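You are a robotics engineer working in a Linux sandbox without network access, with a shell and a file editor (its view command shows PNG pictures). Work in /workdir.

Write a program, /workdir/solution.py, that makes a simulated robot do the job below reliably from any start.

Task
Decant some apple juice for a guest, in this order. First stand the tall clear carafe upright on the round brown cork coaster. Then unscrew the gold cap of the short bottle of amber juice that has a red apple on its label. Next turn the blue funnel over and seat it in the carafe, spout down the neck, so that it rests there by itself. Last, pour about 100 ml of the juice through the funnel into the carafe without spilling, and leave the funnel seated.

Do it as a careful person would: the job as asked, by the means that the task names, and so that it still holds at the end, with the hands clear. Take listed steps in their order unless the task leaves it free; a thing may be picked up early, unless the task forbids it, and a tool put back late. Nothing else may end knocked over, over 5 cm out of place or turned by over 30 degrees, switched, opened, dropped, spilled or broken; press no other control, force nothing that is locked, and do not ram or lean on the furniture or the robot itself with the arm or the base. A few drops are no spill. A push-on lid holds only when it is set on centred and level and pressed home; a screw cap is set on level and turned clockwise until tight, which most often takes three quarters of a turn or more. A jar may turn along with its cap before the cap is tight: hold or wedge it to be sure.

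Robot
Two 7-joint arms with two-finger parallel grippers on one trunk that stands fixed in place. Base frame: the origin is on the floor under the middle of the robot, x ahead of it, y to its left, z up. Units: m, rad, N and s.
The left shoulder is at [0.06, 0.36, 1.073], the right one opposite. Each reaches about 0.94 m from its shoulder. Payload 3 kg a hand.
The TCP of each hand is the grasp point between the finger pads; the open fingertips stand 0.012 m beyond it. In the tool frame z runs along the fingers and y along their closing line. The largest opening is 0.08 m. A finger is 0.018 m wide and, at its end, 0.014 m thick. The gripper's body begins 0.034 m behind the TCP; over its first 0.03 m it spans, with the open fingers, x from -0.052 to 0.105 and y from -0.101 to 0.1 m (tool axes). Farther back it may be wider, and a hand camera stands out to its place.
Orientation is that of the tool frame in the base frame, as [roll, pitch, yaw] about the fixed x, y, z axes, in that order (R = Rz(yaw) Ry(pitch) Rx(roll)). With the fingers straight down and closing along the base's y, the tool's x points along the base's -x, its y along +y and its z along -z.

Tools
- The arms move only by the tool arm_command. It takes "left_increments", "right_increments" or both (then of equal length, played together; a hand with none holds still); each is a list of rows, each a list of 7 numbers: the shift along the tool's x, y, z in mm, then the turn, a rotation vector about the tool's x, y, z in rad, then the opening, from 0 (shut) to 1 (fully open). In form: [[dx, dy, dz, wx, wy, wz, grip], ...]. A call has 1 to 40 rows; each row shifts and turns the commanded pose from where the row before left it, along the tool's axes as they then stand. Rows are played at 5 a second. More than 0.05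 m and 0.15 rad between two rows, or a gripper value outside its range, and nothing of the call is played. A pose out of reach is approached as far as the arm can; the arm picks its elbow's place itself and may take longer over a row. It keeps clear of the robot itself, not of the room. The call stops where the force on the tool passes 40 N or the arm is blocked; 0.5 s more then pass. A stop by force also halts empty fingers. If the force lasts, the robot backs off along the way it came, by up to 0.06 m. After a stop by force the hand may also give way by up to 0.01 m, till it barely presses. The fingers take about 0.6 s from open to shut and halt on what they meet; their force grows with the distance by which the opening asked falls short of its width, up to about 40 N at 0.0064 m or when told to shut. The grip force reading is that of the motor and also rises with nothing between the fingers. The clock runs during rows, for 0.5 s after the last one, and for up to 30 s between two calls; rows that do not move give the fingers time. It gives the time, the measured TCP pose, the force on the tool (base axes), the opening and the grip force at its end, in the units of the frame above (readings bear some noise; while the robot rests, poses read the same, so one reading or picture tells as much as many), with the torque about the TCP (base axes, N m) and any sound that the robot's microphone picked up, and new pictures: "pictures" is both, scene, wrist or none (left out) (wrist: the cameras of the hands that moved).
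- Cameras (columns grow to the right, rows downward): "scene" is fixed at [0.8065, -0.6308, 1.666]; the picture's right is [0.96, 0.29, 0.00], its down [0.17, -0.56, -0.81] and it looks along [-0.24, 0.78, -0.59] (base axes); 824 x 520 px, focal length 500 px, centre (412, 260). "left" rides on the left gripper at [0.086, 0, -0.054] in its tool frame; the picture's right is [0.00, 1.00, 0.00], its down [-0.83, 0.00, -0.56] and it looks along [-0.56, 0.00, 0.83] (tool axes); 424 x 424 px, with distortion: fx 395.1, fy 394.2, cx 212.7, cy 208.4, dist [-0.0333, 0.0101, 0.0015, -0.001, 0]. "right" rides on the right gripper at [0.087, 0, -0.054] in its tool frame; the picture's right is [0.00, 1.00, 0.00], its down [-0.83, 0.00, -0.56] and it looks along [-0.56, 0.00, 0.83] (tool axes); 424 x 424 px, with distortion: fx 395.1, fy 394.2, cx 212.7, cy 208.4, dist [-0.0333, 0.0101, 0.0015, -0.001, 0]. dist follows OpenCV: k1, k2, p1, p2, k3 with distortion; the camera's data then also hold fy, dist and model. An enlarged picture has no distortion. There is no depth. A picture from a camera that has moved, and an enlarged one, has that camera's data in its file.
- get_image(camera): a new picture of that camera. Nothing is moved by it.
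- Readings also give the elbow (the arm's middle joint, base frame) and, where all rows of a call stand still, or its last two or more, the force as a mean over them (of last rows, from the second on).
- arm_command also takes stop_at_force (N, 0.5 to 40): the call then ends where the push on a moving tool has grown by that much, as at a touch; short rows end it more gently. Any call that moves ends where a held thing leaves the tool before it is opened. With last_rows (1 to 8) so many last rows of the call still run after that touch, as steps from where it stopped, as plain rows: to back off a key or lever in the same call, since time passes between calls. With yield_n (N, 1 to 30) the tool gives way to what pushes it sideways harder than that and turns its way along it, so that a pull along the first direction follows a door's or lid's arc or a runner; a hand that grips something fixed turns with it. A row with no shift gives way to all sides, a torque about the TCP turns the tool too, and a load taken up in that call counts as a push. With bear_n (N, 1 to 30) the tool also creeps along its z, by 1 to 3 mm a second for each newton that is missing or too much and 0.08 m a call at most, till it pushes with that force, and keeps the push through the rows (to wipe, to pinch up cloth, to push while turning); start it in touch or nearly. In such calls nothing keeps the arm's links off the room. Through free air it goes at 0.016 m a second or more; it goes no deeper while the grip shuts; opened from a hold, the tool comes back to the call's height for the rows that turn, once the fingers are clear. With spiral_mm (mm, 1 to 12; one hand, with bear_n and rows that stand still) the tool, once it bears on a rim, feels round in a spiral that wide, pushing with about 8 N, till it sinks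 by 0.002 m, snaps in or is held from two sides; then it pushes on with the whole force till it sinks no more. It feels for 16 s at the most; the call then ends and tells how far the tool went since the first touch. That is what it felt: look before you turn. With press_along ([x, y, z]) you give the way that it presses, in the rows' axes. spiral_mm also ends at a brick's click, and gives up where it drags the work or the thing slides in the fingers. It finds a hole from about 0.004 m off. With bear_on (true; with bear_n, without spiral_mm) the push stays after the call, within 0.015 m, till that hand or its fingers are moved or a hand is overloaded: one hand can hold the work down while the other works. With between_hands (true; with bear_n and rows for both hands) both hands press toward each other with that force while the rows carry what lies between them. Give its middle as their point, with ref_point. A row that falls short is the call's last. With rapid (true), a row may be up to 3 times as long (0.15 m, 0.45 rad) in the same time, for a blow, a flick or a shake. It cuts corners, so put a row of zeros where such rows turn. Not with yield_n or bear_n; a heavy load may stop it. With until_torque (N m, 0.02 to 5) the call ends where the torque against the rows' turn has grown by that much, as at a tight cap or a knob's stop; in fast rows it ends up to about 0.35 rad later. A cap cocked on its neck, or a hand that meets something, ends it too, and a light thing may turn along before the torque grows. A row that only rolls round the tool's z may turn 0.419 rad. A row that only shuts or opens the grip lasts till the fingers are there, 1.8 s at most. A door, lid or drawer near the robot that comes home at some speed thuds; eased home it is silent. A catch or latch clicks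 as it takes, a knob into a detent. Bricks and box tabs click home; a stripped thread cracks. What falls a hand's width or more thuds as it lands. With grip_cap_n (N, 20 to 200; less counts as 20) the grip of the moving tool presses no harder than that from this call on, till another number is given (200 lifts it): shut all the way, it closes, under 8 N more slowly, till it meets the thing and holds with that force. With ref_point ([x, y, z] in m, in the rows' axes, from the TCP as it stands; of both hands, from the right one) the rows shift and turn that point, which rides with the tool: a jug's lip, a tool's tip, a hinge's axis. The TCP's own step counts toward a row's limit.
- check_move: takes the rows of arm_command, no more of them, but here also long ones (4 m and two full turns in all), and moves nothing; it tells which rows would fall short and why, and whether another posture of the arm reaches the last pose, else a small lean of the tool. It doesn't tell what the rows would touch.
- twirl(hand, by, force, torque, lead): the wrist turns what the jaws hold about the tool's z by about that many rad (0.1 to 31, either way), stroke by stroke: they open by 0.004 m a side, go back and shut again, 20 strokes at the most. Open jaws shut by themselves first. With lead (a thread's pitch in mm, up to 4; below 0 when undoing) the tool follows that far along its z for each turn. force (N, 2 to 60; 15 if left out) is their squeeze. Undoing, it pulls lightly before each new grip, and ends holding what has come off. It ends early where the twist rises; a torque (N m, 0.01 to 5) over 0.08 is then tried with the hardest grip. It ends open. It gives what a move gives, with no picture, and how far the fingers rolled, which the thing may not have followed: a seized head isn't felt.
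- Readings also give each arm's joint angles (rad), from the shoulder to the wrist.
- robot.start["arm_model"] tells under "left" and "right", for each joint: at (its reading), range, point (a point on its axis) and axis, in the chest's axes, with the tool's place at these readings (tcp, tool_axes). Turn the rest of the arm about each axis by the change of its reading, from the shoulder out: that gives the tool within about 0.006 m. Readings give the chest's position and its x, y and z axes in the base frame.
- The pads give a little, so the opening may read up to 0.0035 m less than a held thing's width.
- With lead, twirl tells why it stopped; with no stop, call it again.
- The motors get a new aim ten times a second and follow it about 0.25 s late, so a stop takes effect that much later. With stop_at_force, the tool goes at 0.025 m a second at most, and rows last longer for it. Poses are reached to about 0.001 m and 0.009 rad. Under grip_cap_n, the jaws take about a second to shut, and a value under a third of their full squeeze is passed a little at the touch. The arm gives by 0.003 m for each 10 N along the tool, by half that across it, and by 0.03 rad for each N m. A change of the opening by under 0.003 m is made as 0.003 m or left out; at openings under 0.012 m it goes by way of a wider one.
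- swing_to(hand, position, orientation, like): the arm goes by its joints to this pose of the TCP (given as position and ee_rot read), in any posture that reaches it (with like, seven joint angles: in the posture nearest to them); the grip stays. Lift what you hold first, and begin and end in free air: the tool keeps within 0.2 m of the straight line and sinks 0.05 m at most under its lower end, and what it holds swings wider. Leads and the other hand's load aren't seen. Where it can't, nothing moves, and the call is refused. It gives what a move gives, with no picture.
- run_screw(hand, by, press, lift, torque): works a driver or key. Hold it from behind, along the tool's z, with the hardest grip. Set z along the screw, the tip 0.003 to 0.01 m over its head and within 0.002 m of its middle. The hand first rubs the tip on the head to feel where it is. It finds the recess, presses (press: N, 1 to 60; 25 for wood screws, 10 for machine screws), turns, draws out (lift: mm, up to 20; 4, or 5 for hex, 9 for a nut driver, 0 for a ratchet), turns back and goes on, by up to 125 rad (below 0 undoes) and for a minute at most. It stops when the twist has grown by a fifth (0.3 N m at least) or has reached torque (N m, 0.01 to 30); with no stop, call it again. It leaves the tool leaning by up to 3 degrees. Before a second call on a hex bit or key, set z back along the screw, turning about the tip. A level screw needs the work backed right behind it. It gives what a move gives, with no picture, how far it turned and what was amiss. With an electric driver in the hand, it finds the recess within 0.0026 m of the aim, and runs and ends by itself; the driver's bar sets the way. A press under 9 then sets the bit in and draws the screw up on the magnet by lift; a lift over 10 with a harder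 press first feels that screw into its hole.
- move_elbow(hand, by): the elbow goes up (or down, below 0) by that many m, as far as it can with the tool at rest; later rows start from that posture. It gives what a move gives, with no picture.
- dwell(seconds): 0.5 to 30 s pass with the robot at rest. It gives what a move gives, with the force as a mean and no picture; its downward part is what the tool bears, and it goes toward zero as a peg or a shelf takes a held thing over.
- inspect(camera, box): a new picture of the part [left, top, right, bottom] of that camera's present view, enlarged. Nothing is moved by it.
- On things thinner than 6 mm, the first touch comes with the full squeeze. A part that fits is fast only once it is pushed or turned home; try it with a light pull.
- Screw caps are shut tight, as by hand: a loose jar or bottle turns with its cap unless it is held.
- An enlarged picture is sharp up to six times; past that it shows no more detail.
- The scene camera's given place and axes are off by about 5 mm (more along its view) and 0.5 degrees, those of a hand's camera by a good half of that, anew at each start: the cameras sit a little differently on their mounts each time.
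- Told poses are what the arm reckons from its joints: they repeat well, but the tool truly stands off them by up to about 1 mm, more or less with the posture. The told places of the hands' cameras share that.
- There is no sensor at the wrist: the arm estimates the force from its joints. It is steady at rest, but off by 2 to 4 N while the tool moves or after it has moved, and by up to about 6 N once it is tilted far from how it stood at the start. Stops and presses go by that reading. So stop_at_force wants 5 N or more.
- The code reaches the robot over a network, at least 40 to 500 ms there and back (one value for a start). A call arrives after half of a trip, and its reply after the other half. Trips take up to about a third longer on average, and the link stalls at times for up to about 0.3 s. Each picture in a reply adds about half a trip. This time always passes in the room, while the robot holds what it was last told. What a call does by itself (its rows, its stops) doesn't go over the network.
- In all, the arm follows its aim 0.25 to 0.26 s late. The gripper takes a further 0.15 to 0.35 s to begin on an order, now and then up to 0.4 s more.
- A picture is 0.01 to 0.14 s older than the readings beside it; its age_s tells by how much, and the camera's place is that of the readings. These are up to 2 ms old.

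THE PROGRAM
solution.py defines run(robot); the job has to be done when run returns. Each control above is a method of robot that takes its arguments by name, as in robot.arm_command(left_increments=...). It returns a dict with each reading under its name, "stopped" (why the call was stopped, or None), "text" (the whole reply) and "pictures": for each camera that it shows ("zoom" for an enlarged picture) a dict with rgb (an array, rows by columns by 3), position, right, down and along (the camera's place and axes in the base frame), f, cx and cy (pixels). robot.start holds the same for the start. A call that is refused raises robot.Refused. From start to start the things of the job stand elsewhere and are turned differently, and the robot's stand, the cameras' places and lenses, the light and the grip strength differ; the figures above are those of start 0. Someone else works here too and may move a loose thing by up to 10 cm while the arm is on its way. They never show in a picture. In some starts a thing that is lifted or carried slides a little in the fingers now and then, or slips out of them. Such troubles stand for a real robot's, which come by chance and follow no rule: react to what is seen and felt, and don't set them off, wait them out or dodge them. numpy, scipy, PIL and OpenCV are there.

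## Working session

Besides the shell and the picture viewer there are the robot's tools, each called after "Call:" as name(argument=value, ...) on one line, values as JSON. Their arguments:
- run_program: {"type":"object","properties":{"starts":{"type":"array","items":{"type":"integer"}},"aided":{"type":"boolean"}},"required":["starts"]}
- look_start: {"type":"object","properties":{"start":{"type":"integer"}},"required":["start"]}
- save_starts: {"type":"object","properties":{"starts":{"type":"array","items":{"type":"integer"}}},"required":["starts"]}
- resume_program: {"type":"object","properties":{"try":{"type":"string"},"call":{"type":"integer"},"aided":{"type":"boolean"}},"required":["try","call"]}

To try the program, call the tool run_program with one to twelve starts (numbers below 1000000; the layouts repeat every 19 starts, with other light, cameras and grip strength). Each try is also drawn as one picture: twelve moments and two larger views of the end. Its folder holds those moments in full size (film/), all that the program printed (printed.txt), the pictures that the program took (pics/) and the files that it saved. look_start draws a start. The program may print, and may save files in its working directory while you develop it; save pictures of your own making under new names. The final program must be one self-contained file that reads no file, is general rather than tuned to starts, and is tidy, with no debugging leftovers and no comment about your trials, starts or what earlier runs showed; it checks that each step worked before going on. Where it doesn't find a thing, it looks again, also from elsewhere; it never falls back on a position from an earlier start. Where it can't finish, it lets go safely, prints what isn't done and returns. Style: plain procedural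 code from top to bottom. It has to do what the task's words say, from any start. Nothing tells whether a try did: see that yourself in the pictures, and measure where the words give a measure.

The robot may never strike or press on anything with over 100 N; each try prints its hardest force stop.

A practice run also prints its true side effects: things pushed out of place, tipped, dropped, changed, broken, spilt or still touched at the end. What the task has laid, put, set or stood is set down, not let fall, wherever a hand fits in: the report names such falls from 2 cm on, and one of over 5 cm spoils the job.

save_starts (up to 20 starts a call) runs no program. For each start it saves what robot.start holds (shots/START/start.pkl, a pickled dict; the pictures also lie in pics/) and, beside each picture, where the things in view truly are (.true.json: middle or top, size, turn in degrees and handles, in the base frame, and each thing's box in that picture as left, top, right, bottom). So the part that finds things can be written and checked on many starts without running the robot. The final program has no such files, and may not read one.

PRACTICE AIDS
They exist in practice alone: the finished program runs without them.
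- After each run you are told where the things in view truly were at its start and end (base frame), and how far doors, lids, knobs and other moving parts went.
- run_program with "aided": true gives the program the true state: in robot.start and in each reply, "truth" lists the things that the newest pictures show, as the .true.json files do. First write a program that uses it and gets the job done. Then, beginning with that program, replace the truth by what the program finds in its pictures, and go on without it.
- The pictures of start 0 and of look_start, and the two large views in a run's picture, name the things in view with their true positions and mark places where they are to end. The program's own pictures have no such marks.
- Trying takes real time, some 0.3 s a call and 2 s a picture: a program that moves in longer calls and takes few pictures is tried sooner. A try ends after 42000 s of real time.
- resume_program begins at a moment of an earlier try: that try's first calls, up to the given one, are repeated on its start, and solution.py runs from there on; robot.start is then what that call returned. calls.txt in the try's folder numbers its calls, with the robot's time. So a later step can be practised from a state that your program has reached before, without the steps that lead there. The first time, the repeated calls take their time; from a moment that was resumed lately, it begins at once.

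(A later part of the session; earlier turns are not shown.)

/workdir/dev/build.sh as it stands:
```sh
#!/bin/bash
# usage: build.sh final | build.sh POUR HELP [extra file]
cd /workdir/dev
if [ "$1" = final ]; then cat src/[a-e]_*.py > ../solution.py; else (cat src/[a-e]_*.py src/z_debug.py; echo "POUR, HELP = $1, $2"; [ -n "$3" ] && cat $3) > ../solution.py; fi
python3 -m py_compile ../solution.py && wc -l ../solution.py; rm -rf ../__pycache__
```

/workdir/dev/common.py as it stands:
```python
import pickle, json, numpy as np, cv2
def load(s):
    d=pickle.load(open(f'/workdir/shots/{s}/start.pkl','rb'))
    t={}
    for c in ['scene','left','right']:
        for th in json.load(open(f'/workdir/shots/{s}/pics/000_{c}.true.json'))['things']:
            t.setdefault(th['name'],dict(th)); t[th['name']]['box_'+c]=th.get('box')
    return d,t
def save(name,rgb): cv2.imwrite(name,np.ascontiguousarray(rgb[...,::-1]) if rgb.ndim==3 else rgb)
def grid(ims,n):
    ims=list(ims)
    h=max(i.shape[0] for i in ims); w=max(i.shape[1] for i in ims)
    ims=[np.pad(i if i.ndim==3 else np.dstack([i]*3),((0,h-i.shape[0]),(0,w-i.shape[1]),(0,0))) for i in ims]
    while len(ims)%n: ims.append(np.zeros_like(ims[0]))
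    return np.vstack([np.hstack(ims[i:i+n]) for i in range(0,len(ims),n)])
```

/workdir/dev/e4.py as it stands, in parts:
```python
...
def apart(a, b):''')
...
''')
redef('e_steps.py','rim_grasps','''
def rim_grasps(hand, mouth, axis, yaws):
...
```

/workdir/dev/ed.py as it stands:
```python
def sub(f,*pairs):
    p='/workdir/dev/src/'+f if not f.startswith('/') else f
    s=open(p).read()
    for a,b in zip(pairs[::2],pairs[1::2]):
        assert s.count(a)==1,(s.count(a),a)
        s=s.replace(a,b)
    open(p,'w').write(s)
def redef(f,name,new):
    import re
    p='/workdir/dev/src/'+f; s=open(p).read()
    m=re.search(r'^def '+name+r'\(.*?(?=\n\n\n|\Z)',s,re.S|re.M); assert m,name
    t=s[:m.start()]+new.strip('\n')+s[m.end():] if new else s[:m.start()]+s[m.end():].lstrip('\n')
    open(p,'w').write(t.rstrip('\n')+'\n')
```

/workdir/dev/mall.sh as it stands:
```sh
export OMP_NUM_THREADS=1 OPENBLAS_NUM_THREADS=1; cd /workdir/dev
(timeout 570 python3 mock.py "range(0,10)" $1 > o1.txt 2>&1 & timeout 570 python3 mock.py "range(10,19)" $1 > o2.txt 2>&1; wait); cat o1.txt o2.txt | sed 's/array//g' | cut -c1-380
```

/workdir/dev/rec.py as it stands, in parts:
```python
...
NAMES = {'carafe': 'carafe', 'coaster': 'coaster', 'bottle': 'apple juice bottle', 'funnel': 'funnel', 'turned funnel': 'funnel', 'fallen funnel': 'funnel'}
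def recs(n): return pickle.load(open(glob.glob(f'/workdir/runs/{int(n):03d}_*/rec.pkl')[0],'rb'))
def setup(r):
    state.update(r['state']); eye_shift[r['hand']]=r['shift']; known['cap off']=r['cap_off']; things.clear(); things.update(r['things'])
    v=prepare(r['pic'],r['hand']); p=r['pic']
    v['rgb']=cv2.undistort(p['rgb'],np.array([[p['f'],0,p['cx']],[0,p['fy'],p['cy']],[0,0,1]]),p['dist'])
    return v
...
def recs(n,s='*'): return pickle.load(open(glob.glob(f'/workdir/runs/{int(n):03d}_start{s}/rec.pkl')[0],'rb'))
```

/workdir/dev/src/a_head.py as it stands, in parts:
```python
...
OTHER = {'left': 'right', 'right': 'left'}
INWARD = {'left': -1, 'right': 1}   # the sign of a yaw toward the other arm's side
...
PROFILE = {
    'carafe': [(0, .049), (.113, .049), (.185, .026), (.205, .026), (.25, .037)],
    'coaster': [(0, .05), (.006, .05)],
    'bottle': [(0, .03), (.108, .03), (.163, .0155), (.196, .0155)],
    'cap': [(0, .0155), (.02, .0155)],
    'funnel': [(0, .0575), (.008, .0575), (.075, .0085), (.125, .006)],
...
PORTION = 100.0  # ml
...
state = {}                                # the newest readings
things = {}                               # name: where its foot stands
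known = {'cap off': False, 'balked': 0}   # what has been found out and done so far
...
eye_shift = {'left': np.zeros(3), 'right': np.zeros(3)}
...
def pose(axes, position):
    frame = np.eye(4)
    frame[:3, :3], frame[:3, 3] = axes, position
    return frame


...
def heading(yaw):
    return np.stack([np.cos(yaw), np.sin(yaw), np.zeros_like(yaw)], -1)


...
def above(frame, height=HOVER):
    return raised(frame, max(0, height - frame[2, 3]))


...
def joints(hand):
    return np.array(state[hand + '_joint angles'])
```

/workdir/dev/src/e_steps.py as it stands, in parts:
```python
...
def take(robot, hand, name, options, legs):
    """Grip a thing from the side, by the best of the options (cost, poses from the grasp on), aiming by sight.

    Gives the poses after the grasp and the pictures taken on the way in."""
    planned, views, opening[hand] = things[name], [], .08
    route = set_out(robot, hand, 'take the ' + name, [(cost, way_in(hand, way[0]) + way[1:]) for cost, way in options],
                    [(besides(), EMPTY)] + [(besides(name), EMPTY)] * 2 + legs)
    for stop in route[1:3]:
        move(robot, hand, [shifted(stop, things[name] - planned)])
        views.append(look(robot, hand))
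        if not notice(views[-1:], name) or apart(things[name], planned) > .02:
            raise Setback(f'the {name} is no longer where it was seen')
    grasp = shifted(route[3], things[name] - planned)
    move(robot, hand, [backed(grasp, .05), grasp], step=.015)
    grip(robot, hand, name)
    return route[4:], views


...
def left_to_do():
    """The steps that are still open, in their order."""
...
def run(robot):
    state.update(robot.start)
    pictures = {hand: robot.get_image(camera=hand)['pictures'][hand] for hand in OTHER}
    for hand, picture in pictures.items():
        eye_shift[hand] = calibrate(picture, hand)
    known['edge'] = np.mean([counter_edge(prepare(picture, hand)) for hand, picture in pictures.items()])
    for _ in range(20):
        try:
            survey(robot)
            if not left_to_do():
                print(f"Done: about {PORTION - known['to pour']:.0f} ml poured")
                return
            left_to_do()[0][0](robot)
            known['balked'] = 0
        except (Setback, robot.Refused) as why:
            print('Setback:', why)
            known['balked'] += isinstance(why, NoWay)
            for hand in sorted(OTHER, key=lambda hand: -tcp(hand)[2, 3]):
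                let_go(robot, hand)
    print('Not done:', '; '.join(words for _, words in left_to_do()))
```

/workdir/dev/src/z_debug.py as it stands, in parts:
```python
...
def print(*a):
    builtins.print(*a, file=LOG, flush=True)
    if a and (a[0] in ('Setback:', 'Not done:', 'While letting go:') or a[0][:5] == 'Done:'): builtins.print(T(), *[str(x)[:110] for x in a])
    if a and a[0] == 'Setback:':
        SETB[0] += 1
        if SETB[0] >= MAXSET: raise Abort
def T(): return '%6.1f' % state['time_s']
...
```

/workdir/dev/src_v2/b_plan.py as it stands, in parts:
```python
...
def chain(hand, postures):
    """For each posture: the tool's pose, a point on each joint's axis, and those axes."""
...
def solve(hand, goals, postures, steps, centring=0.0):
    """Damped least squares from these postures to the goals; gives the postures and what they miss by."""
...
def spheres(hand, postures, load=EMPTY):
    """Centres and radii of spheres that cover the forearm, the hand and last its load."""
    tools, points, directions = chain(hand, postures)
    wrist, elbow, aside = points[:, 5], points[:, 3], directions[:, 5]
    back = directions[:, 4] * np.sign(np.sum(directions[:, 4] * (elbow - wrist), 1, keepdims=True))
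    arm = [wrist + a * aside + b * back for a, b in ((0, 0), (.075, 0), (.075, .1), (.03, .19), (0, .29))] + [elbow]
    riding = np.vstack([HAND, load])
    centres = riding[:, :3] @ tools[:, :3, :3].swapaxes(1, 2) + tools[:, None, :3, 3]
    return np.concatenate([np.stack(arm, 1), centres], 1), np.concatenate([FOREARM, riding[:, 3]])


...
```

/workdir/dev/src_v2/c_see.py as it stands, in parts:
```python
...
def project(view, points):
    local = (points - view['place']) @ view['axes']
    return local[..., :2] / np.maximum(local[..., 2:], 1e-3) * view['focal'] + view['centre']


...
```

View /workdir/dev/o.png

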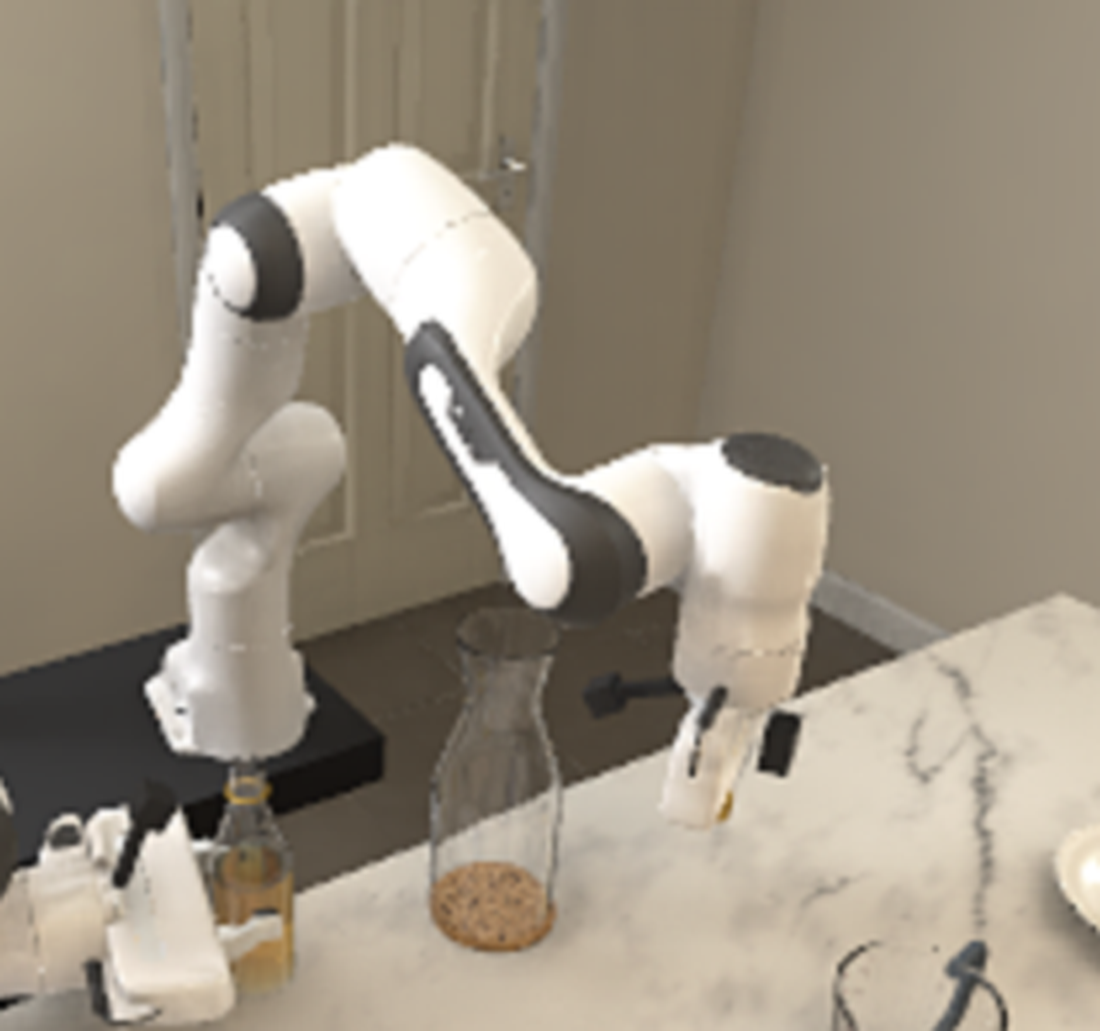

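```bash
cd /workdir/dev; ls ../runs/029_start105/pics | head -5; cat > t28.py <<'E'
from rec import *
import json
R=recs(29,105); setup(R[15])
j=json.load(open(sorted(glob.glob('/workdir/runs/029_start105/pics/*scene.json'))[0])); print(j)
v={'place':np.array(j['position']),'axes':np.column_stack([j['right'],j['down'],j['along']])}
out=[]
ql=solve('left',pose(chain('left',np.array([[0.,.3,-.2,1.8,.1,1.,.4]]))[0][0][:3,:3],[.691,.451,1.014])[None],np.array([[0.,.3,-.2,1.8,.1,1.,.4]]),20)[0][0]
for fn,qs in (('07_211s',{'left':ql,'right':joints('right')}),('08_252s',{h:np.array(R[16]['state'][h+'_joint angles']) for h in OTHER})):
    im=cv2.resize(cv2.imread(f'/workdir/runs/029_start105/film/{fn}.png'),None,fx=2,fy=2,interpolation=cv2.INTER_CUBIC)
    k=800/520; v['focal']=np.array([j['f']]*2)*k; v['centre']=np.array([640,400])
    for h,q in qs.items():
        (C,),r=spheres(h,q[None])
        for i,(c,rr) in enumerate(zip(C,r)):
            cv2.circle(im,tuple(np.int32(project(v,c))),int(rr*v['focal'][0]/((c-v['place'])@v['axes'][:,2])),(0,0,255) if i in(1,2) else (255,0,0) if i<6 else (0,200,0),1)
    out.append(im[:650,:1000])
cv2.imwrite('o.png',np.vstack(out))
print(state['arm_model']['left'])
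E
python3 t28.py
```

```text
000_left.json
000_left.png
000_right.json
000_right.png
000_scene.json
{'position': [1.2665, -0.2372, 1.6572], 'right': [0.5033, 0.8641, 0.0], 'down': [0.4688, -0.2731, -0.84], 'along': [-0.7259, 0.4228, -0.5426], 'f': 518.0, 'cx': 412.0, 'cy': 260.0, 'age_s': 0.108}
{'at': [-0.00663, -0.38013, 0.04712, 1.41686, 0.0199, 2.10469, 0.04608], 'range': [[-2.86234, 2.86234], [-1.72788, 1.72788], [-2.86234, 2.86234], [0.10472, 3.03687], [-2.86234, 2.86234], [-0.57596, 3.12414], [-3.64774, 2.07694]], 'point': [[0.06, 0.36, 0.0], [0.06, 0.36, 0.0], [-0.0572, 0.3592, 0.2934], [0.0193, 0.3559, 0.324], [0.3076, 0.3405, 0.5904], [0.3076, 0.3405, 0.5904], [0.3954, 0.3364, 0.4833]], 'axis': [[0.0, 0.0, -1.0], [-0.0066, 1.0, 0.0], [0.371, 0.0024, -0.9286], [0.0371, 0.9992, 0.0175], [-0.86, 0.0408, -0.5087], [0.0472, 0.9989, 0.0003], [0.0002, -0.0004, 1.0]], 'slides': [False, False, False, False, False, False, False], 'tcp': [0.3954, 0.3364, 0.3833], 'tool_axes': [[-1.0, 0.0012, 0.0002], [0.0012, 1.0, 0.0004], [-0.0002, 0.0004, -1.0]]}
```

View /workdir/dev/o.png

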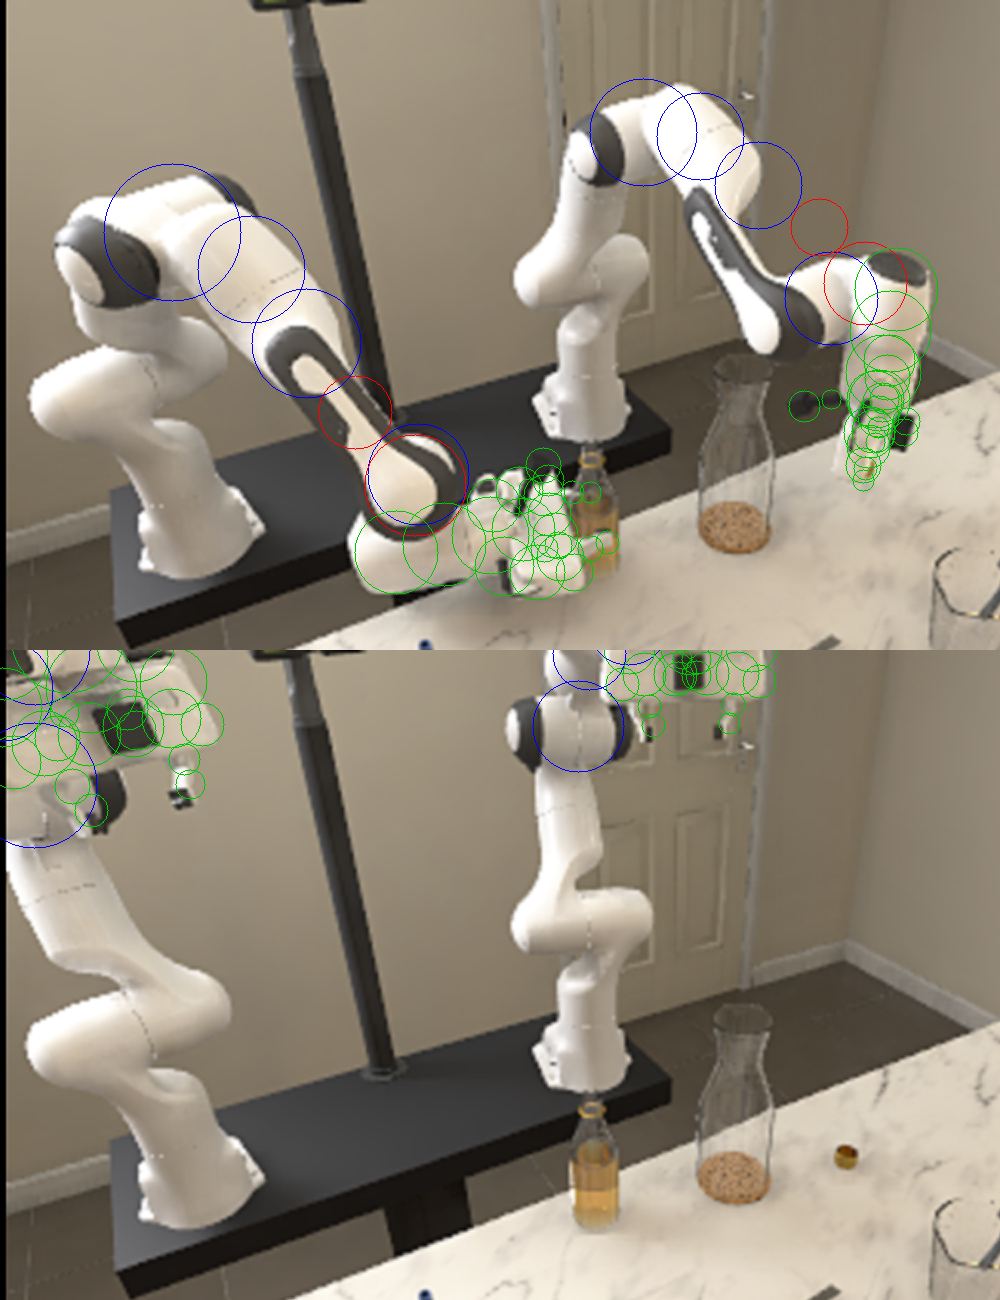

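```bash
cd /workdir/dev; cat > t29.py <<'E'
from rec import *
for s in (0,5,11,30):
    d,t=load(s); print([(h,d['arm_model'][h]['axis'][5],d['arm_model'][h]['axis'][4],round(d['arm_model'][h]['at'][4],2)) for h in OTHER])
R=recs(29,105); setup(R[15]); (C,),r=spheres('right',joints('right')[None]); print(joints('right'),C[:3],np.linalg.norm(C[:3]-[1.2665,-.2372,1.6572],axis=1))
E
python3 t29.py
```

```text
[('left', [0.2775, 0.9607, 0.0001], [-0.8959, 0.2588, -0.361], 0.04), ('right', [-0.4917, 0.8708, -0.001], [0.8327, 0.4706, 0.2918], 0.01)]
[('left', [0.3511, 0.9363, 0.0005], [-0.8969, 0.3365, -0.2869], 0.05), ('right', [-0.382, 0.9242, 0.0001], [0.8856, 0.366, 0.2858], 0.05)]
[('left', [0.2058, 0.9786, -0.0022], [-0.932, 0.1953, -0.3052], 0.05), ('right', [-0.4792, 0.8777, 0.0], [0.8401, 0.4586, 0.2898], 0.02)]
[('left', [0.4498, 0.8932, -0.0001], [-0.7789, 0.3922, -0.4894], 0.05), ('right', [-0.5207, 0.8537, -0.0002], [0.7925, 0.4834, 0.3718], 0.05)]
[0.438 0.442 0.124 2.021 2.239 1.066 0.482] [[ 0.499 -0.091  1.078]
 [ 0.563 -0.108  1.112]
 [ 0.512 -0.145  1.19 ]] [0.973 0.899 0.893]
```

```bash
cd /workdir/dev; grep -q "INWARD\[hand\] \* directions" src/b_plan.py || python3 - <<'E'
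from ed import *
sub('b_plan.py',"points[:, 3], directions[:, 5]","points[:, 3], INWARD[hand] * directions[:, 5]")
E
cat > t30.py <<'E'
from rec import *
import re
for d in sorted(glob.glob('/workdir/runs/0[1-9]?_start*/log.txt')):
    n=d.split('/')[-2]; s=int(n.split('start')[1])
    if int(n[:3])<int(sys.argv[1]): continue
    _,t=load(s%19); last={}; done=set()
    for l in open(d):
        m=re.search(r'notice (carafe|bottle|funnel|coaster) \[.*?\] \[.*?\] \[(.*?)\]',l)
        if m: last[m[1]]=np.array(m[2].split(),float)
        m=re.search(r'grip \w+ (\w+)',l)
        if m and m[1] not in done and m[1] in last:
            done.add(m[1]); e=apart(last[m[1]],np.array(t[NAMES[m[1]]]['centre']))
            if e>.02: print(n,m[1],e)
E
python3 t30.py 15; bash mall.sh | cut -c1-260
```

```text
0 None 29s car 0.14 c0.05 | bot 0.10 c0.08 | lT[0.7 0.3] | ** Done: about 100 ml poured
1 None 33s r:take the carafe/11=0.36 room | car 0.21 c0.28 | r:carry the carafe/8=0.38 room | bot 0.09 c0.05 | lT[ 0.6  -0.05] | ** Done: about 100 ml poured
2 None 34s car 0.19 c0.06 | bot 0.10 c0.06 | lT[0.74 0.25] | ** Done: about 100 ml poured
3 None 33s car 0.18 c0.05 | bot 0.16 c0.08 | r:take the bottle/4=0.45 other | lT[0.64 0.35] | ** Done: about 100 ml poured
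4 None 36s car 0.21 c0.05 | bot 0.06 c0.07 | lT[0.64 0.35] | ** Done: about 100 ml poured
5 None 30s car 0.14 c0.05 | bot 0.14 c0.10 | lT[0.6  0.25] | ** Done: about 100 ml poured
6 None 39s car 0.20 c0.05 | bot 0.16 c0.07 | lT[0.7 0.3] | ** Done: about 100 ml poured
7 None 37s car 0.19 c0.05 | bot 0.14 c0.07 | lT[0.64 0.25] | ** Done: about 100 ml poured
8 None 28s car 0.18 c0.06 | lT[0.7  0.13] | ** Done: about 100 ml poured
9 None 28s car 0.15 c0.07 | lT[0.7  0.24] | ** Done: about 100 ml poured
10 None 29s car 0.32 c0.08 | l:take the bottle/11=0.39 joint | bot 0.40 c0.61 | l:carry the bottle/8=0.41 joint | l:draw back/3=0.45 joint | lT[0.6 0.1] | ** Done: about 100 ml poured
11 None 32s car 0.20 c0.05 | bot 0.02 c0.08 | r:take the bottle/4=0.45 other | lT[0.64 0.35] | ** Done: about 100 ml poured
12 None 24s car 0.20 c0.09 | lT[0.56 0.04] | ** Done: about 100 ml poured
13 None 23s car 0.17 c0.06 | lT[0.68 0.19] | ** Done: about 100 ml poured
14 None 25s car 0.17 c0.05 | lT[0.67 0.19] | ** Done: about 100 ml poured
15 None 36s car 0.18 c0.06 | bot 0.14 c0.07 | lT[0.74 0.25] | ** Done: about 100 ml poured
16 None 23s car 0.19 c0.05 | lT[0.68 0.28] | ** Done: about 100 ml poured
17 None 32s car 0.22 c0.11 | bot 0.29 c0.11 | lT[ 0.64 -0.05] | ** Done: about 100 ml poured
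18 None 38s car 0.16 c0.05 | bot 0.04 c0.07 | lT[0.64 0.35] | ** Done: about 100 ml poured
```

```bash
cd /workdir/dev; python3 - <<'E'
from ed import *
sub('e_steps.py',"    for stop in route[1:3]:\n","    for stop in [above(route[1], planned[2] + PROFILE[name][-1][0] + .07)] + route[1:3]:\n",
"    return route[4:], views\n","    return route[4:], views[1:]\n","and the pictures taken on the way in.","and the last two pictures of the way in.",
"""            if not left_to_do():
                print(f"Done: about {PORTION - known['to pour']:.0f} ml poured")
                return
""","""            if not left_to_do():
                break
""","""    print('Not done:', '; '.join(words for _, words in left_to_do()))""","""    if left_to_do():
        print('Not done:', '; '.join(words for _, words in left_to_do()))
    else:
        print(f"Done: about {PORTION - known['to pour']:.0f} ml poured")""")
E
cat > moved.py <<'E'

MAXSET = 9
_survey = survey; MOVED = set()
def survey(robot):
    _survey(robot)
    if not left_to_do(): return
    step = left_to_do()[0][0].__name__
    if step in MOVED: return
    MOVED.add(step); n = {'stand_carafe': 'carafe', 'uncap_bottle': 'bottle', 'seat_funnel': 'funnel', 'pour_juice': 'bottle'}[step]
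    rng = np.random.default_rng(int(abs(eye_shift['left'][0] + 3 * eye_shift['right'][2]) * 1e6) + len(MOVED)); r = PROFILE[n][0][1]
    while True:
        d = rng.uniform(.025, .1) * heading(rng.uniform(0, 7)); p = things[n] + d
        if known['edge'] + r < p[0] < known['edge'] + .29 - r and all(apart(p, f) > r + .075 for k, f in things.items() if k != n): break
    things[n] = p; builtins.print(T(), 'MOVED', n, (-d[:2] * 1000).round())
E
./build.sh 0 0 moved.py
```

```text
1322 ../solution.py
```

Call:
run_program(starts=[38,39,40,42,48,50,55,56], aided=true)

```text
start 38: the program ran to its end; ended at 599 s after 236 calls; force stops 0; side effects: none; picture: runs/030_start38/film.png
truly, at the start (base frame, m): carafe middle [0.645, -0.03, 1.045], turned -90.0 degrees; coaster middle [0.729, 0.086, 0.923], turned -177.0 degrees; apple juice bottle middle [0.795, 0.304, 1.016], turned -71.0 degrees; funnel middle [0.765, -0.16, 0.982], turned -90.0 degrees
truly, at the end (base frame, m): carafe middle [0.729, 0.083, 1.051], turned -90.0 degrees; coaster middle [0.729, 0.086, 0.923], turned -177.0 degrees; apple juice bottle middle [0.69, 0.294, 1.016], turned -73.0 degrees; funnel middle [0.719, 0.081, 1.154], turned 179.0 degrees
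   5.0 MOVED carafe [-30.  -8.]
  38.1 Setback: the carafe is no longer where it was seen
 110.2 MOVED bottle [-21.  60.]
 136.5 Setback: the bottle is no longer where it was seen
 326.4 MOVED funnel [-29. -56.]
 358.2 Setback: the funnel is no longer where it was seen
 480.7 MOVED bottle [ 56. -54.]
 504.8 Setback: the bottle is no longer where it was seen
 598.4 Done: about 100 ml poured

start 39: the program ran to its end; ended at 617 s after 269 calls; force stops 0; side effects: none; picture: runs/030_start39/film.png
truly, at the start (base frame, m): carafe middle [0.595, -0.08, 1.045], turned -90.0 degrees; coaster middle [0.749, 0.059, 0.923], turned 170.0 degrees; apple juice bottle middle [0.622, 0.033, 1.016], turned 59.0 degrees; funnel middle [0.715, -0.21, 0.982], turned -90.0 degrees; apple juice bottle cap middle [0.622, 0.033, 1.106], turned 59.0 degrees
truly, at the end (base frame, m): carafe middle [0.753, 0.056, 1.051], turned -30.0 degrees; coaster middle [0.749, 0.059, 0.923], turned 170.0 degrees; apple juice bottle middle [0.596, -0.049, 1.016], turned 59.0 degrees; funnel middle [0.743, 0.052, 1.154], turned -166.0 degrees
   4.4 MOVED carafe [-13.  22.]
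  34.1 Setback: the carafe is no longer where it was seen
 105.2 MOVED bottle [48. 46.]
 127.1 Setback: the bottle is no longer where it was seen
 298.5 MOVED funnel [-32.  46.]
 330.7 Setback: the funnel is no longer where it was seen
 394.5 Setback: stopped in row 4 (right hand): the held thing left the tool; the commanded pose is now the measured one
 516.5 MOVED bottle [  4. -34.]
 535.5 Setback: the bottle is no longer where it was seen
 616.4 Done: about 100 ml poured

start 40: the program ran to its end; ended at 849 s after 327 calls; force stops 0; side effects: apple juice broken; spilled 219 ml or g; something was spilt; picture: runs/030_start40/film.png
truly, at the start (base frame, m): carafe middle [0.645, -0.13, 1.045], turned -90.0 degrees; coaster middle [0.815, -0.045, 0.923], turned 128.0 degrees; apple juice bottle middle [0.84, 0.252, 1.016], turned 165.0 degrees; funnel middle [0.765, -0.26, 0.982], turned -90.0 degrees
truly, at the end (base frame, m): carafe middle [0.814, -0.048, 1.051], turned -91.0 degrees; coaster middle [0.815, -0.045, 0.923], turned 128.0 degrees; apple juice bottle middle [8.21, -2.093, -59.904], turned -133.0 degrees; funnel middle [0.809, -0.057, 1.154], turned -115.0 degrees
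   4.9 MOVED carafe [-66. -31.]
  35.0 Setback: the carafe is no longer where it was seen
 156.9 MOVED bottle [94. 13.]
 181.8 Setback: the bottle is no longer where it was seen
 328.2 Setback: stopped in row 17 (left hand): the held thing left the tool; the commanded pose is now the measured one
 351.6 MOVED funnel [-32.  46.]
 385.9 Setback: the funnel is no longer where it was seen
 502.6 MOVED bottle [  4. -34.]
 521.2 Setback: the bottle is no longer where it was seen
 650.7 Setback: not found: bottle
 717.6 Setback: not found: bottle
 786.3 Setback: not found: bottle
 848.7 Setback: not found: bottle

start 42: the program ran to its end; ended at 558 s after 236 calls; force stops 0; side effects: none; picture: runs/030_start42/film.png
truly, at the start (base frame, m): carafe middle [0.545, -0.13, 1.045], turned -90.0 degrees; coaster middle [0.677, 0.039, 0.923], turned 136.0 degrees; apple juice bottle middle [0.697, 0.367, 1.016], turned -153.0 degrees; funnel middle [0.665, -0.26, 0.982], turned -90.0 degrees
truly, at the end (base frame, m): carafe middle [0.676, 0.038, 1.051], turned -69.0 degrees; coaster middle [0.677, 0.039, 0.923], turned 136.0 degrees; apple juice bottle middle [0.676, 0.323, 1.016], turned -151.0 degrees; funnel middle [0.669, 0.03, 1.154], turned -135.0 degrees
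   4.9 MOVED carafe [-31.  -4.]
  36.5 Setback: the carafe is no longer where it was seen
 105.0 MOVED bottle [  4. -86.]
 135.1 Setback: the bottle is no longer where it was seen
 311.7 MOVED funnel [-9. 47.]
 344.4 Setback: the funnel is no longer where it was seen
 459.7 MOVED bottle [ 7. 31.]
 478.4 Setback: the bottle is no longer where it was seen
 557.5 Done: about 100 ml poured

start 48: the program ran to its end; ended at 597 s after 242 calls; force stops 0; side effects: none; picture: runs/030_start48/film.png
truly, at the start (base frame, m): carafe middle [0.595, -0.03, 1.045], turned -90.0 degrees; coaster middle [0.627, 0.294, 0.923], turned -45.0 degrees; apple juice bottle middle [0.687, 0.493, 1.016], turned -102.0 degrees; funnel middle [0.715, -0.16, 0.982], turned -90.0 degrees
truly, at the end (base frame, m): carafe middle [0.625, 0.294, 1.051], turned -52.0 degrees; coaster middle [0.627, 0.294, 0.923], turned -45.0 degrees; apple juice bottle middle [0.591, 0.099, 1.016], turned -86.0 degrees; funnel middle [0.614, 0.292, 1.154], turned -151.0 degrees
   7.3 MOVED carafe [ 6. 92.]
  40.6 Setback: the carafe is no longer where it was seen
 115.6 MOVED bottle [-36. -32.]
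 141.5 Setback: the bottle is no longer where it was seen
 342.5 MOVED funnel [-25.  20.]
 374.4 Setback: the funnel is no longer where it was seen
 493.1 MOVED bottle [-43. -25.]
 513.6 Setback: the bottle is no longer where it was seen
 596.0 Done: about 100 ml poured

start 50: the program ran to its end; ended at 513 s after 219 calls; force stops 0; side effects: none; picture: runs/030_start50/film.png
truly, at the start (base frame, m): carafe middle [0.595, -0.08, 1.045], turned -90.0 degrees; coaster middle [0.787, -0.008, 0.923], turned -79.0 degrees; apple juice bottle middle [0.559, 0.045, 1.016], turned -106.0 degrees; funnel middle [0.715, -0.21, 0.982], turned -90.0 degrees; apple juice bottle cap middle [0.559, 0.045, 1.106], turned -106.0 degrees
truly, at the end (base frame, m): carafe middle [0.787, -0.008, 1.051], turned -90.0 degrees; coaster middle [0.787, -0.008, 0.923], turned -79.0 degrees; apple juice bottle middle [0.559, 0.046, 1.016], turned -105.0 degrees; funnel middle [0.777, -0.011, 1.153], turned -165.0 degrees
   4.8 MOVED carafe [-68. -15.]
  36.5 Setback: the carafe is no longer where it was seen
 106.2 MOVED bottle [-73. -59.]
 129.3 Setback: the bottle is no longer where it was seen
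 223.1 Setback: stopped in row 14 (left hand): the held thing left the tool; the commanded pose is now the measured one
 245.4 MOVED funnel [28. -6.]
 277.8 Setback: the funnel is no longer where it was seen
 408.8 MOVED bottle [-5. 37.]
 428.9 Setback: the bottle is no longer where it was seen
 512.9 Done: about 100 ml poured

start 55: the program ran to its end; ended at 598 s after 236 calls; force stops 0; side effects: none; picture: runs/030_start55/film.png
truly, at the start (base frame, m): carafe middle [0.645, -0.03, 1.045], turned -90.0 degrees; coaster middle [0.729, 0.178, 0.923], turned 96.0 degrees; apple juice bottle middle [0.617, 0.243, 1.016], turned -94.0 degrees; funnel middle [0.765, -0.16, 0.982], turned -90.0 degrees; apple juice bottle cap middle [0.617, 0.243, 1.106], turned -94.0 degrees
truly, at the end (base frame, m): carafe middle [0.726, 0.177, 1.051], turned -70.0 degrees; coaster middle [0.729, 0.178, 0.923], turned 96.0 degrees; apple juice bottle middle [0.64, 0.0, 1.016], turned -115.0 degrees; funnel middle [0.716, 0.174, 1.153], turned -166.0 degrees
   5.0 MOVED carafe [-16.  21.]
  39.4 Setback: the carafe is no longer where it was seen
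 116.0 MOVED bottle [-20. -56.]
 143.6 Setback: the bottle is no longer where it was seen
 323.6 MOVED funnel [30. 15.]
 356.4 Setback: the funnel is no longer where it was seen
 478.9 MOVED bottle [ -8. -32.]
 502.9 Setback: the bottle is no longer where it was seen
 596.5 Done: about 100 ml poured

start 56: the program ran to its end; ended at 510 s after 217 calls; force stops 0; side effects: none; picture: runs/030_start56/film.png
truly, at the start (base frame, m): carafe middle [0.545, -0.03, 1.045], turned -90.0 degrees; coaster middle [0.701, 0.015, 0.923], turned -23.0 degrees; apple juice bottle middle [0.604, 0.353, 1.016], turned -103.0 degrees; funnel middle [0.665, -0.16, 0.982], turned -90.0 degrees; apple juice bottle cap middle [0.604, 0.353, 1.106], turned -103.0 degrees
truly, at the end (base frame, m): carafe middle [0.7, 0.016, 1.051], turned -90.0 degrees; coaster middle [0.701, 0.015, 0.923], turned -23.0 degrees; apple juice bottle middle [0.603, 0.352, 1.017], turned -105.0 degrees; funnel middle [0.692, 0.011, 1.153], turned -149.0 degrees
   4.3 MOVED carafe [-38.   7.]
  36.1 Setback: the carafe is no longer where it was seen
 103.6 MOVED bottle [ 50. -80.]
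 132.5 Setback: the bottle is no longer where it was seen
 245.3 MOVED funnel [44. 22.]
 279.8 Setback: the funnel is no longer where it was seen
 409.0 MOVED bottle [-68. -38.]
 428.1 Setback: the bottle is no longer where it was seen
 509.7 Done: about 100 ml poured
```

```bash
cd /workdir; ls runs | tail -20; ls runs/030_start40; cat runs/030_start40/log.txt | tail -80 | cut -c1-220
```

```text
029_start100
029_start101
029_start102
029_start103
029_start104
029_start105
029_start106
029_start107
029_start108
029_start109
029_start110
029_start111
030_start38
030_start39
030_start40
030_start42
030_start48
030_start50
030_start55
030_start56
calls.txt
film
film.png
log.txt
pics
printed.txt
rec.pkl
solution.py
Setback: not found: bottle
 667.5 notice coaster [65, 66] [0.72 0.58 0.72 0.58] [ 0.82  -0.046  0.92 ] err [ 5.  -0.8]
 667.5 notice bottle [65, 66] [0.09 0.09 0.02 0.04] NOT SEEN 
 667.5 notice funnel [65, 66] [0.21 0.23] [0.915 0.012 0.92 ] err [105.5  69. ]
 667.5 notice turned funnel [65, 66] [0.46 0.74 0.46 0.74] [ 0.809 -0.052  1.091] err [-0.3  5.3]
 667.5 notice fallen funnel [65, 66] [0.2 0.2] NOT SEEN 
 677.6 notice coaster [65, 66, 67] [0.72 0.58 0.62 0.72 0.58 0.62] [ 0.82  -0.046  0.92 ] err [ 5.  -0.8]
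 677.6 notice bottle [65, 66, 67] [0.09 0.09 0.13 0.02 0.04 0.01] NOT SEEN 
 677.6 notice funnel [65, 66, 67] [0.21 0.23 0.22] [0.915 0.012 0.92 ] err [105.5  69. ]
 677.6 notice turned funnel [65, 66, 67] [0.46 0.74 0.73 0.46 0.74 0.73] [ 0.809 -0.052  1.091] err [-0.3  5.3]
 677.6 notice fallen funnel [65, 66, 67] [0.2  0.2  0.19] NOT SEEN 
 689.0 notice coaster [65, 66, 67, 68] [0.72 0.58 0.62 0.59 0.72 0.58 0.62 0.59] [ 0.82  -0.046  0.92 ] err [ 5.  -0.8]
 689.0 notice bottle [65, 66, 67, 68] [0.09 0.09 0.13 0.1  0.02 0.04 0.01 0.  ] NOT SEEN 
 689.0 notice funnel [65, 66, 67, 68] [0.21 0.23 0.22 0.22] [0.915 0.012 0.92 ] err [105.5  69. ]
 689.0 notice turned funnel [65, 66, 67, 68] [0.46 0.74 0.73 0.69 0.46 0.74 0.73 0.69] [ 0.809 -0.052  1.091] err [-0.3  5.3]
 689.0 notice fallen funnel [65, 66, 67, 68] [0.2  0.2  0.19 0.2 ] NOT SEEN 
 701.3 notice coaster [65, 66, 67, 68, 69] [0.72 0.58 0.62 0.59 0.34 0.72 0.58 0.62 0.59 0.  ] [ 0.82  -0.046  0.92 ] err [ 5.  -0.8]
 701.3 notice bottle [65, 66, 67, 68, 69] [0.09 0.09 0.13 0.1  0.16 0.02 0.04 0.01 0.   0.05] NOT SEEN 
 701.3 notice funnel [65, 66, 67, 68, 69] [0.21 0.23 0.22 0.22 0.07] [0.915 0.012 0.92 ] err [105.5  69. ]
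 701.3 notice turned funnel [65, 66, 67, 68, 69] [0.46 0.74 0.73 0.69 0.07 0.46 0.74 0.73 0.69 0.  ] [ 0.809 -0.052  1.091] err [-0.3  5.3]
 701.3 notice fallen funnel [65, 66, 67, 68, 69] [0.2  0.2  0.19 0.2  0.  ] NOT SEEN 
 717.6 notice coaster [65, 66, 67, 68, 69, 70] [0.72 0.58 0.62 0.59 0.34 0.52 0.72 0.58 0.62 0.59 0.   0.52] [ 0.82  -0.046  0.92 ] err [ 5.  -0.8]
 717.6 notice bottle [65, 66, 67, 68, 69, 70] [0.09 0.09 0.13 0.1  0.16 0.12 0.02 0.04 0.01 0.   0.05 0.06] NOT SEEN 
 717.6 notice funnel [65, 66, 67, 68, 69, 70] [0.21 0.23 0.22 0.22 0.07 0.21] [0.915 0.012 0.92 ] err [105.5  69. ]
 717.6 notice turned funnel [65, 66, 67, 68, 69, 70] [0.46 0.74 0.73 0.69 0.07 0.76 0.46 0.74 0.73 0.69 0.   0.76] [ 0.811 -0.05   1.091] err [1.6 6.8]
 717.6 notice fallen funnel [65, 66, 67, 68, 69, 70] [0.2  0.2  0.19 0.2  0.   0.21] NOT SEEN 
Setback: not found: bottle
 735.2 notice coaster [71, 72] [0.72 0.58 0.72 0.58] [ 0.82  -0.046  0.92 ] err [ 4.6 -0.8]
 735.2 notice bottle [71, 72] [0.08 0.09 0.02 0.03] NOT SEEN 
 735.2 notice funnel [71, 72] [0.2  0.23] [0.915 0.012 0.92 ] err [105.5  69.4]
 735.2 notice turned funnel [71, 72] [0.46 0.74 0.46 0.74] [ 0.809 -0.052  1.091] err [-0.3  5.3]
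 735.2 notice fallen funnel [71, 72] [0.2  0.19] NOT SEEN 
 745.9 notice coaster [71, 72, 73] [0.72 0.58 0.63 0.72 0.58 0.63] [ 0.82  -0.046  0.92 ] err [ 4.6 -0.8]
 745.9 notice bottle [71, 72, 73] [0.08 0.09 0.12 0.02 0.03 0.01] NOT SEEN 
 745.9 notice funnel [71, 72, 73] [0.2  0.23 0.22] [0.915 0.012 0.92 ] err [105.5  69.4]
 745.9 notice turned funnel [71, 72, 73] [0.46 0.74 0.74 0.46 0.74 0.74] [ 0.809 -0.052  1.091] err [-0.3  5.3]
 745.9 notice fallen funnel [71, 72, 73] [0.2  0.19 0.19] NOT SEEN 
 757.7 notice coaster [71, 72, 73, 74] [0.72 0.58 0.63 0.59 0.72 0.58 0.63 0.59] [ 0.82  -0.046  0.92 ] err [ 4.6 -0.8]
 757.7 notice bottle [71, 72, 73, 74] [0.08 0.09 0.12 0.1  0.02 0.03 0.01 0.  ] NOT SEEN 
 757.7 notice funnel [71, 72, 73, 74] [0.2  0.23 0.22 0.22] [0.915 0.012 0.92 ] err [105.5  69.4]
 757.7 notice turned funnel [71, 72, 73, 74] [0.46 0.74 0.74 0.69 0.46 0.74 0.74 0.69] [ 0.809 -0.052  1.091] err [-0.3  5.3]
 757.7 notice fallen funnel [71, 72, 73, 74] [0.2  0.19 0.19 0.2 ] NOT SEEN 
 771.8 notice coaster [71, 72, 73, 74, 75] [0.72 0.58 0.63 0.59 0.37 0.72 0.58 0.63 0.59 0.  ] [ 0.82  -0.046  0.92 ] err [ 4.6 -0.8]
 771.8 notice bottle [71, 72, 73, 74, 75] [0.08 0.09 0.12 0.1  0.14 0.02 0.03 0.01 0.   0.05] NOT SEEN 
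 771.8 notice funnel [71, 72, 73, 74, 75] [0.2  0.23 0.22 0.22 0.07] [0.915 0.012 0.92 ] err [105.5  69.4]
 771.8 notice turned funnel [71, 72, 73, 74, 75] [0.46 0.74 0.74 0.69 0.07 0.46 0.74 0.74 0.69 0.  ] [ 0.809 -0.052  1.091] err [-0.3  5.3]
 771.8 notice fallen funnel [71, 72, 73, 74, 75] [0.2  0.19 0.19 0.2  0.  ] NOT SEEN 
 786.3 notice coaster [71, 72, 73, 74, 75, 76] [0.72 0.58 0.63 0.59 0.37 0.52 0.72 0.58 0.63 0.59 0.   0.52] [ 0.82  -0.046  0.92 ] err [ 4.6 -0.8]
 786.3 notice bottle [71, 72, 73, 74, 75, 76] [0.08 0.09 0.12 0.1  0.14 0.12 0.02 0.03 0.01 0.   0.05 0.07] NOT SEEN 
 786.3 notice funnel [71, 72, 73, 74, 75, 76] [0.2  0.23 0.22 0.22 0.07 0.21] [0.915 0.012 0.92 ] err [105.5  69.4]
 786.3 notice turned funnel [71, 72, 73, 74, 75, 76] [0.46 0.74 0.74 0.69 0.07 0.75 0.46 0.74 0.74 0.69 0.   0.75] [ 0.81  -0.051  1.091] err [1.2 6.1]
 786.3 notice fallen funnel [71, 72, 73, 74, 75, 76] [0.2  0.19 0.19 0.2  0.   0.21] NOT SEEN 
Setback: not found: bottle
 802.1 notice coaster [77, 78] [0.72 0.58 0.72 0.58] [ 0.82  -0.046  0.92 ] err [ 5.  -0.8]
 802.1 notice bottle [77, 78] [0.09 0.1  0.02 0.04] NOT SEEN 
 802.1 notice funnel [77, 78] [0.21 0.23] [0.915 0.012 0.92 ] err [105.5  69. ]
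 802.1 notice turned funnel [77, 78] [0.46 0.74 0.46 0.74] [ 0.809 -0.052  1.091] err [-0.3  5.4]
 802.1 notice fallen funnel [77, 78] [0.2 0.2] NOT SEEN 
 812.1 notice coaster [77, 78, 79] [0.72 0.58 0.63 0.72 0.58 0.63] [ 0.82  -0.046  0.92 ] err [ 5.  -0.8]
 812.1 notice bottle [77, 78, 79] [0.09 0.1  0.13 0.02 0.04 0.01] NOT SEEN 
 812.1 notice funnel [77, 78, 79] [0.21 0.23 0.22] [0.915 0.012 0.92 ] err [105.5  69. ]
 812.1 notice turned funnel [77, 78, 79] [0.46 0.74 0.74 0.46 0.74 0.74] [ 0.823 -0.052  1.091] err [14.3  5. ]
 812.1 notice fallen funnel [77, 78, 79] [0.2  0.2  0.19] NOT SEEN 
 823.1 notice coaster [77, 78, 79, 80] [0.72 0.58 0.63 0.59 0.72 0.58 0.63 0.59] [ 0.82  -0.046  0.92 ] err [ 5.  -0.8]
 823.1 notice bottle [77, 78, 79, 80] [0.09 0.1  0.13 0.09 0.02 0.04 0.01 0.  ] NOT SEEN 
 823.1 notice funnel [77, 78, 79, 80] [0.21 0.23 0.22 0.22] [0.915 0.012 0.92 ] err [105.5  69. ]
 823.1 notice turned funnel [77, 78, 79, 80] [0.46 0.74 0.74 0.69 0.46 0.74 0.74 0.69] [ 0.823 -0.052  1.091] err [14.3  5. ]
 823.1 notice fallen funnel [77, 78, 79, 80] [0.2  0.2  0.19 0.2 ] NOT SEEN 
 834.7 notice coaster [77, 78, 79, 80, 81] [0.72 0.58 0.63 0.59 0.36 0.72 0.58 0.63 0.59 0.  ] [ 0.82  -0.046  0.92 ] err [ 5.  -0.8]
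 834.7 notice bottle [77, 78, 79, 80, 81] [0.09 0.1  0.13 0.09 0.13 0.02 0.04 0.01 0.   0.04] NOT SEEN 
 834.7 notice funnel [77, 78, 79, 80, 81] [0.21 0.23 0.22 0.22 0.06] [0.915 0.012 0.92 ] err [105.5  69. ]
 834.7 notice turned funnel [77, 78, 79, 80, 81] [0.46 0.74 0.74 0.69 0.07 0.46 0.74 0.74 0.69 0.  ] [ 0.823 -0.052  1.091] err [14.3  5. ]
 834.7 notice fallen funnel [77, 78, 79, 80, 81] [0.2  0.2  0.19 0.2  0.  ] NOT SEEN 
 848.7 notice coaster [77, 78, 79, 80, 81, 82] [0.72 0.58 0.63 0.59 0.36 0.53 0.72 0.58 0.63 0.59 0.   0.53] [ 0.82  -0.046  0.92 ] err [ 5.  -0.8]
 848.7 notice bottle [77, 78, 79, 80, 81, 82] [0.09 0.1  0.13 0.09 0.13 0.12 0.02 0.04 0.01 0.   0.04 0.07] NOT SEEN 
 848.7 notice funnel [77, 78, 79, 80, 81, 82] [0.21 0.23 0.22 0.22 0.06 0.21] [0.915 0.012 0.92 ] err [105.5  69. ]
 848.7 notice turned funnel [77, 78, 79, 80, 81, 82] [0.46 0.74 0.74 0.69 0.07 0.76 0.46 0.74 0.74 0.69 0.   0.76] [ 0.811 -0.05   1.091] err [1.5 6.5]
 848.7 notice fallen funnel [77, 78, 79, 80, 81, 82] [0.2  0.2  0.19 0.2  0.   0.21] NOT SEEN 
Setback: not found: bottle
 848.7 end; real 1834 s edge 0.580 {'left': array([ 0.   ,  0.002, -0.006]), 'right': array([0.002, 0.001, 0.001])}
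```

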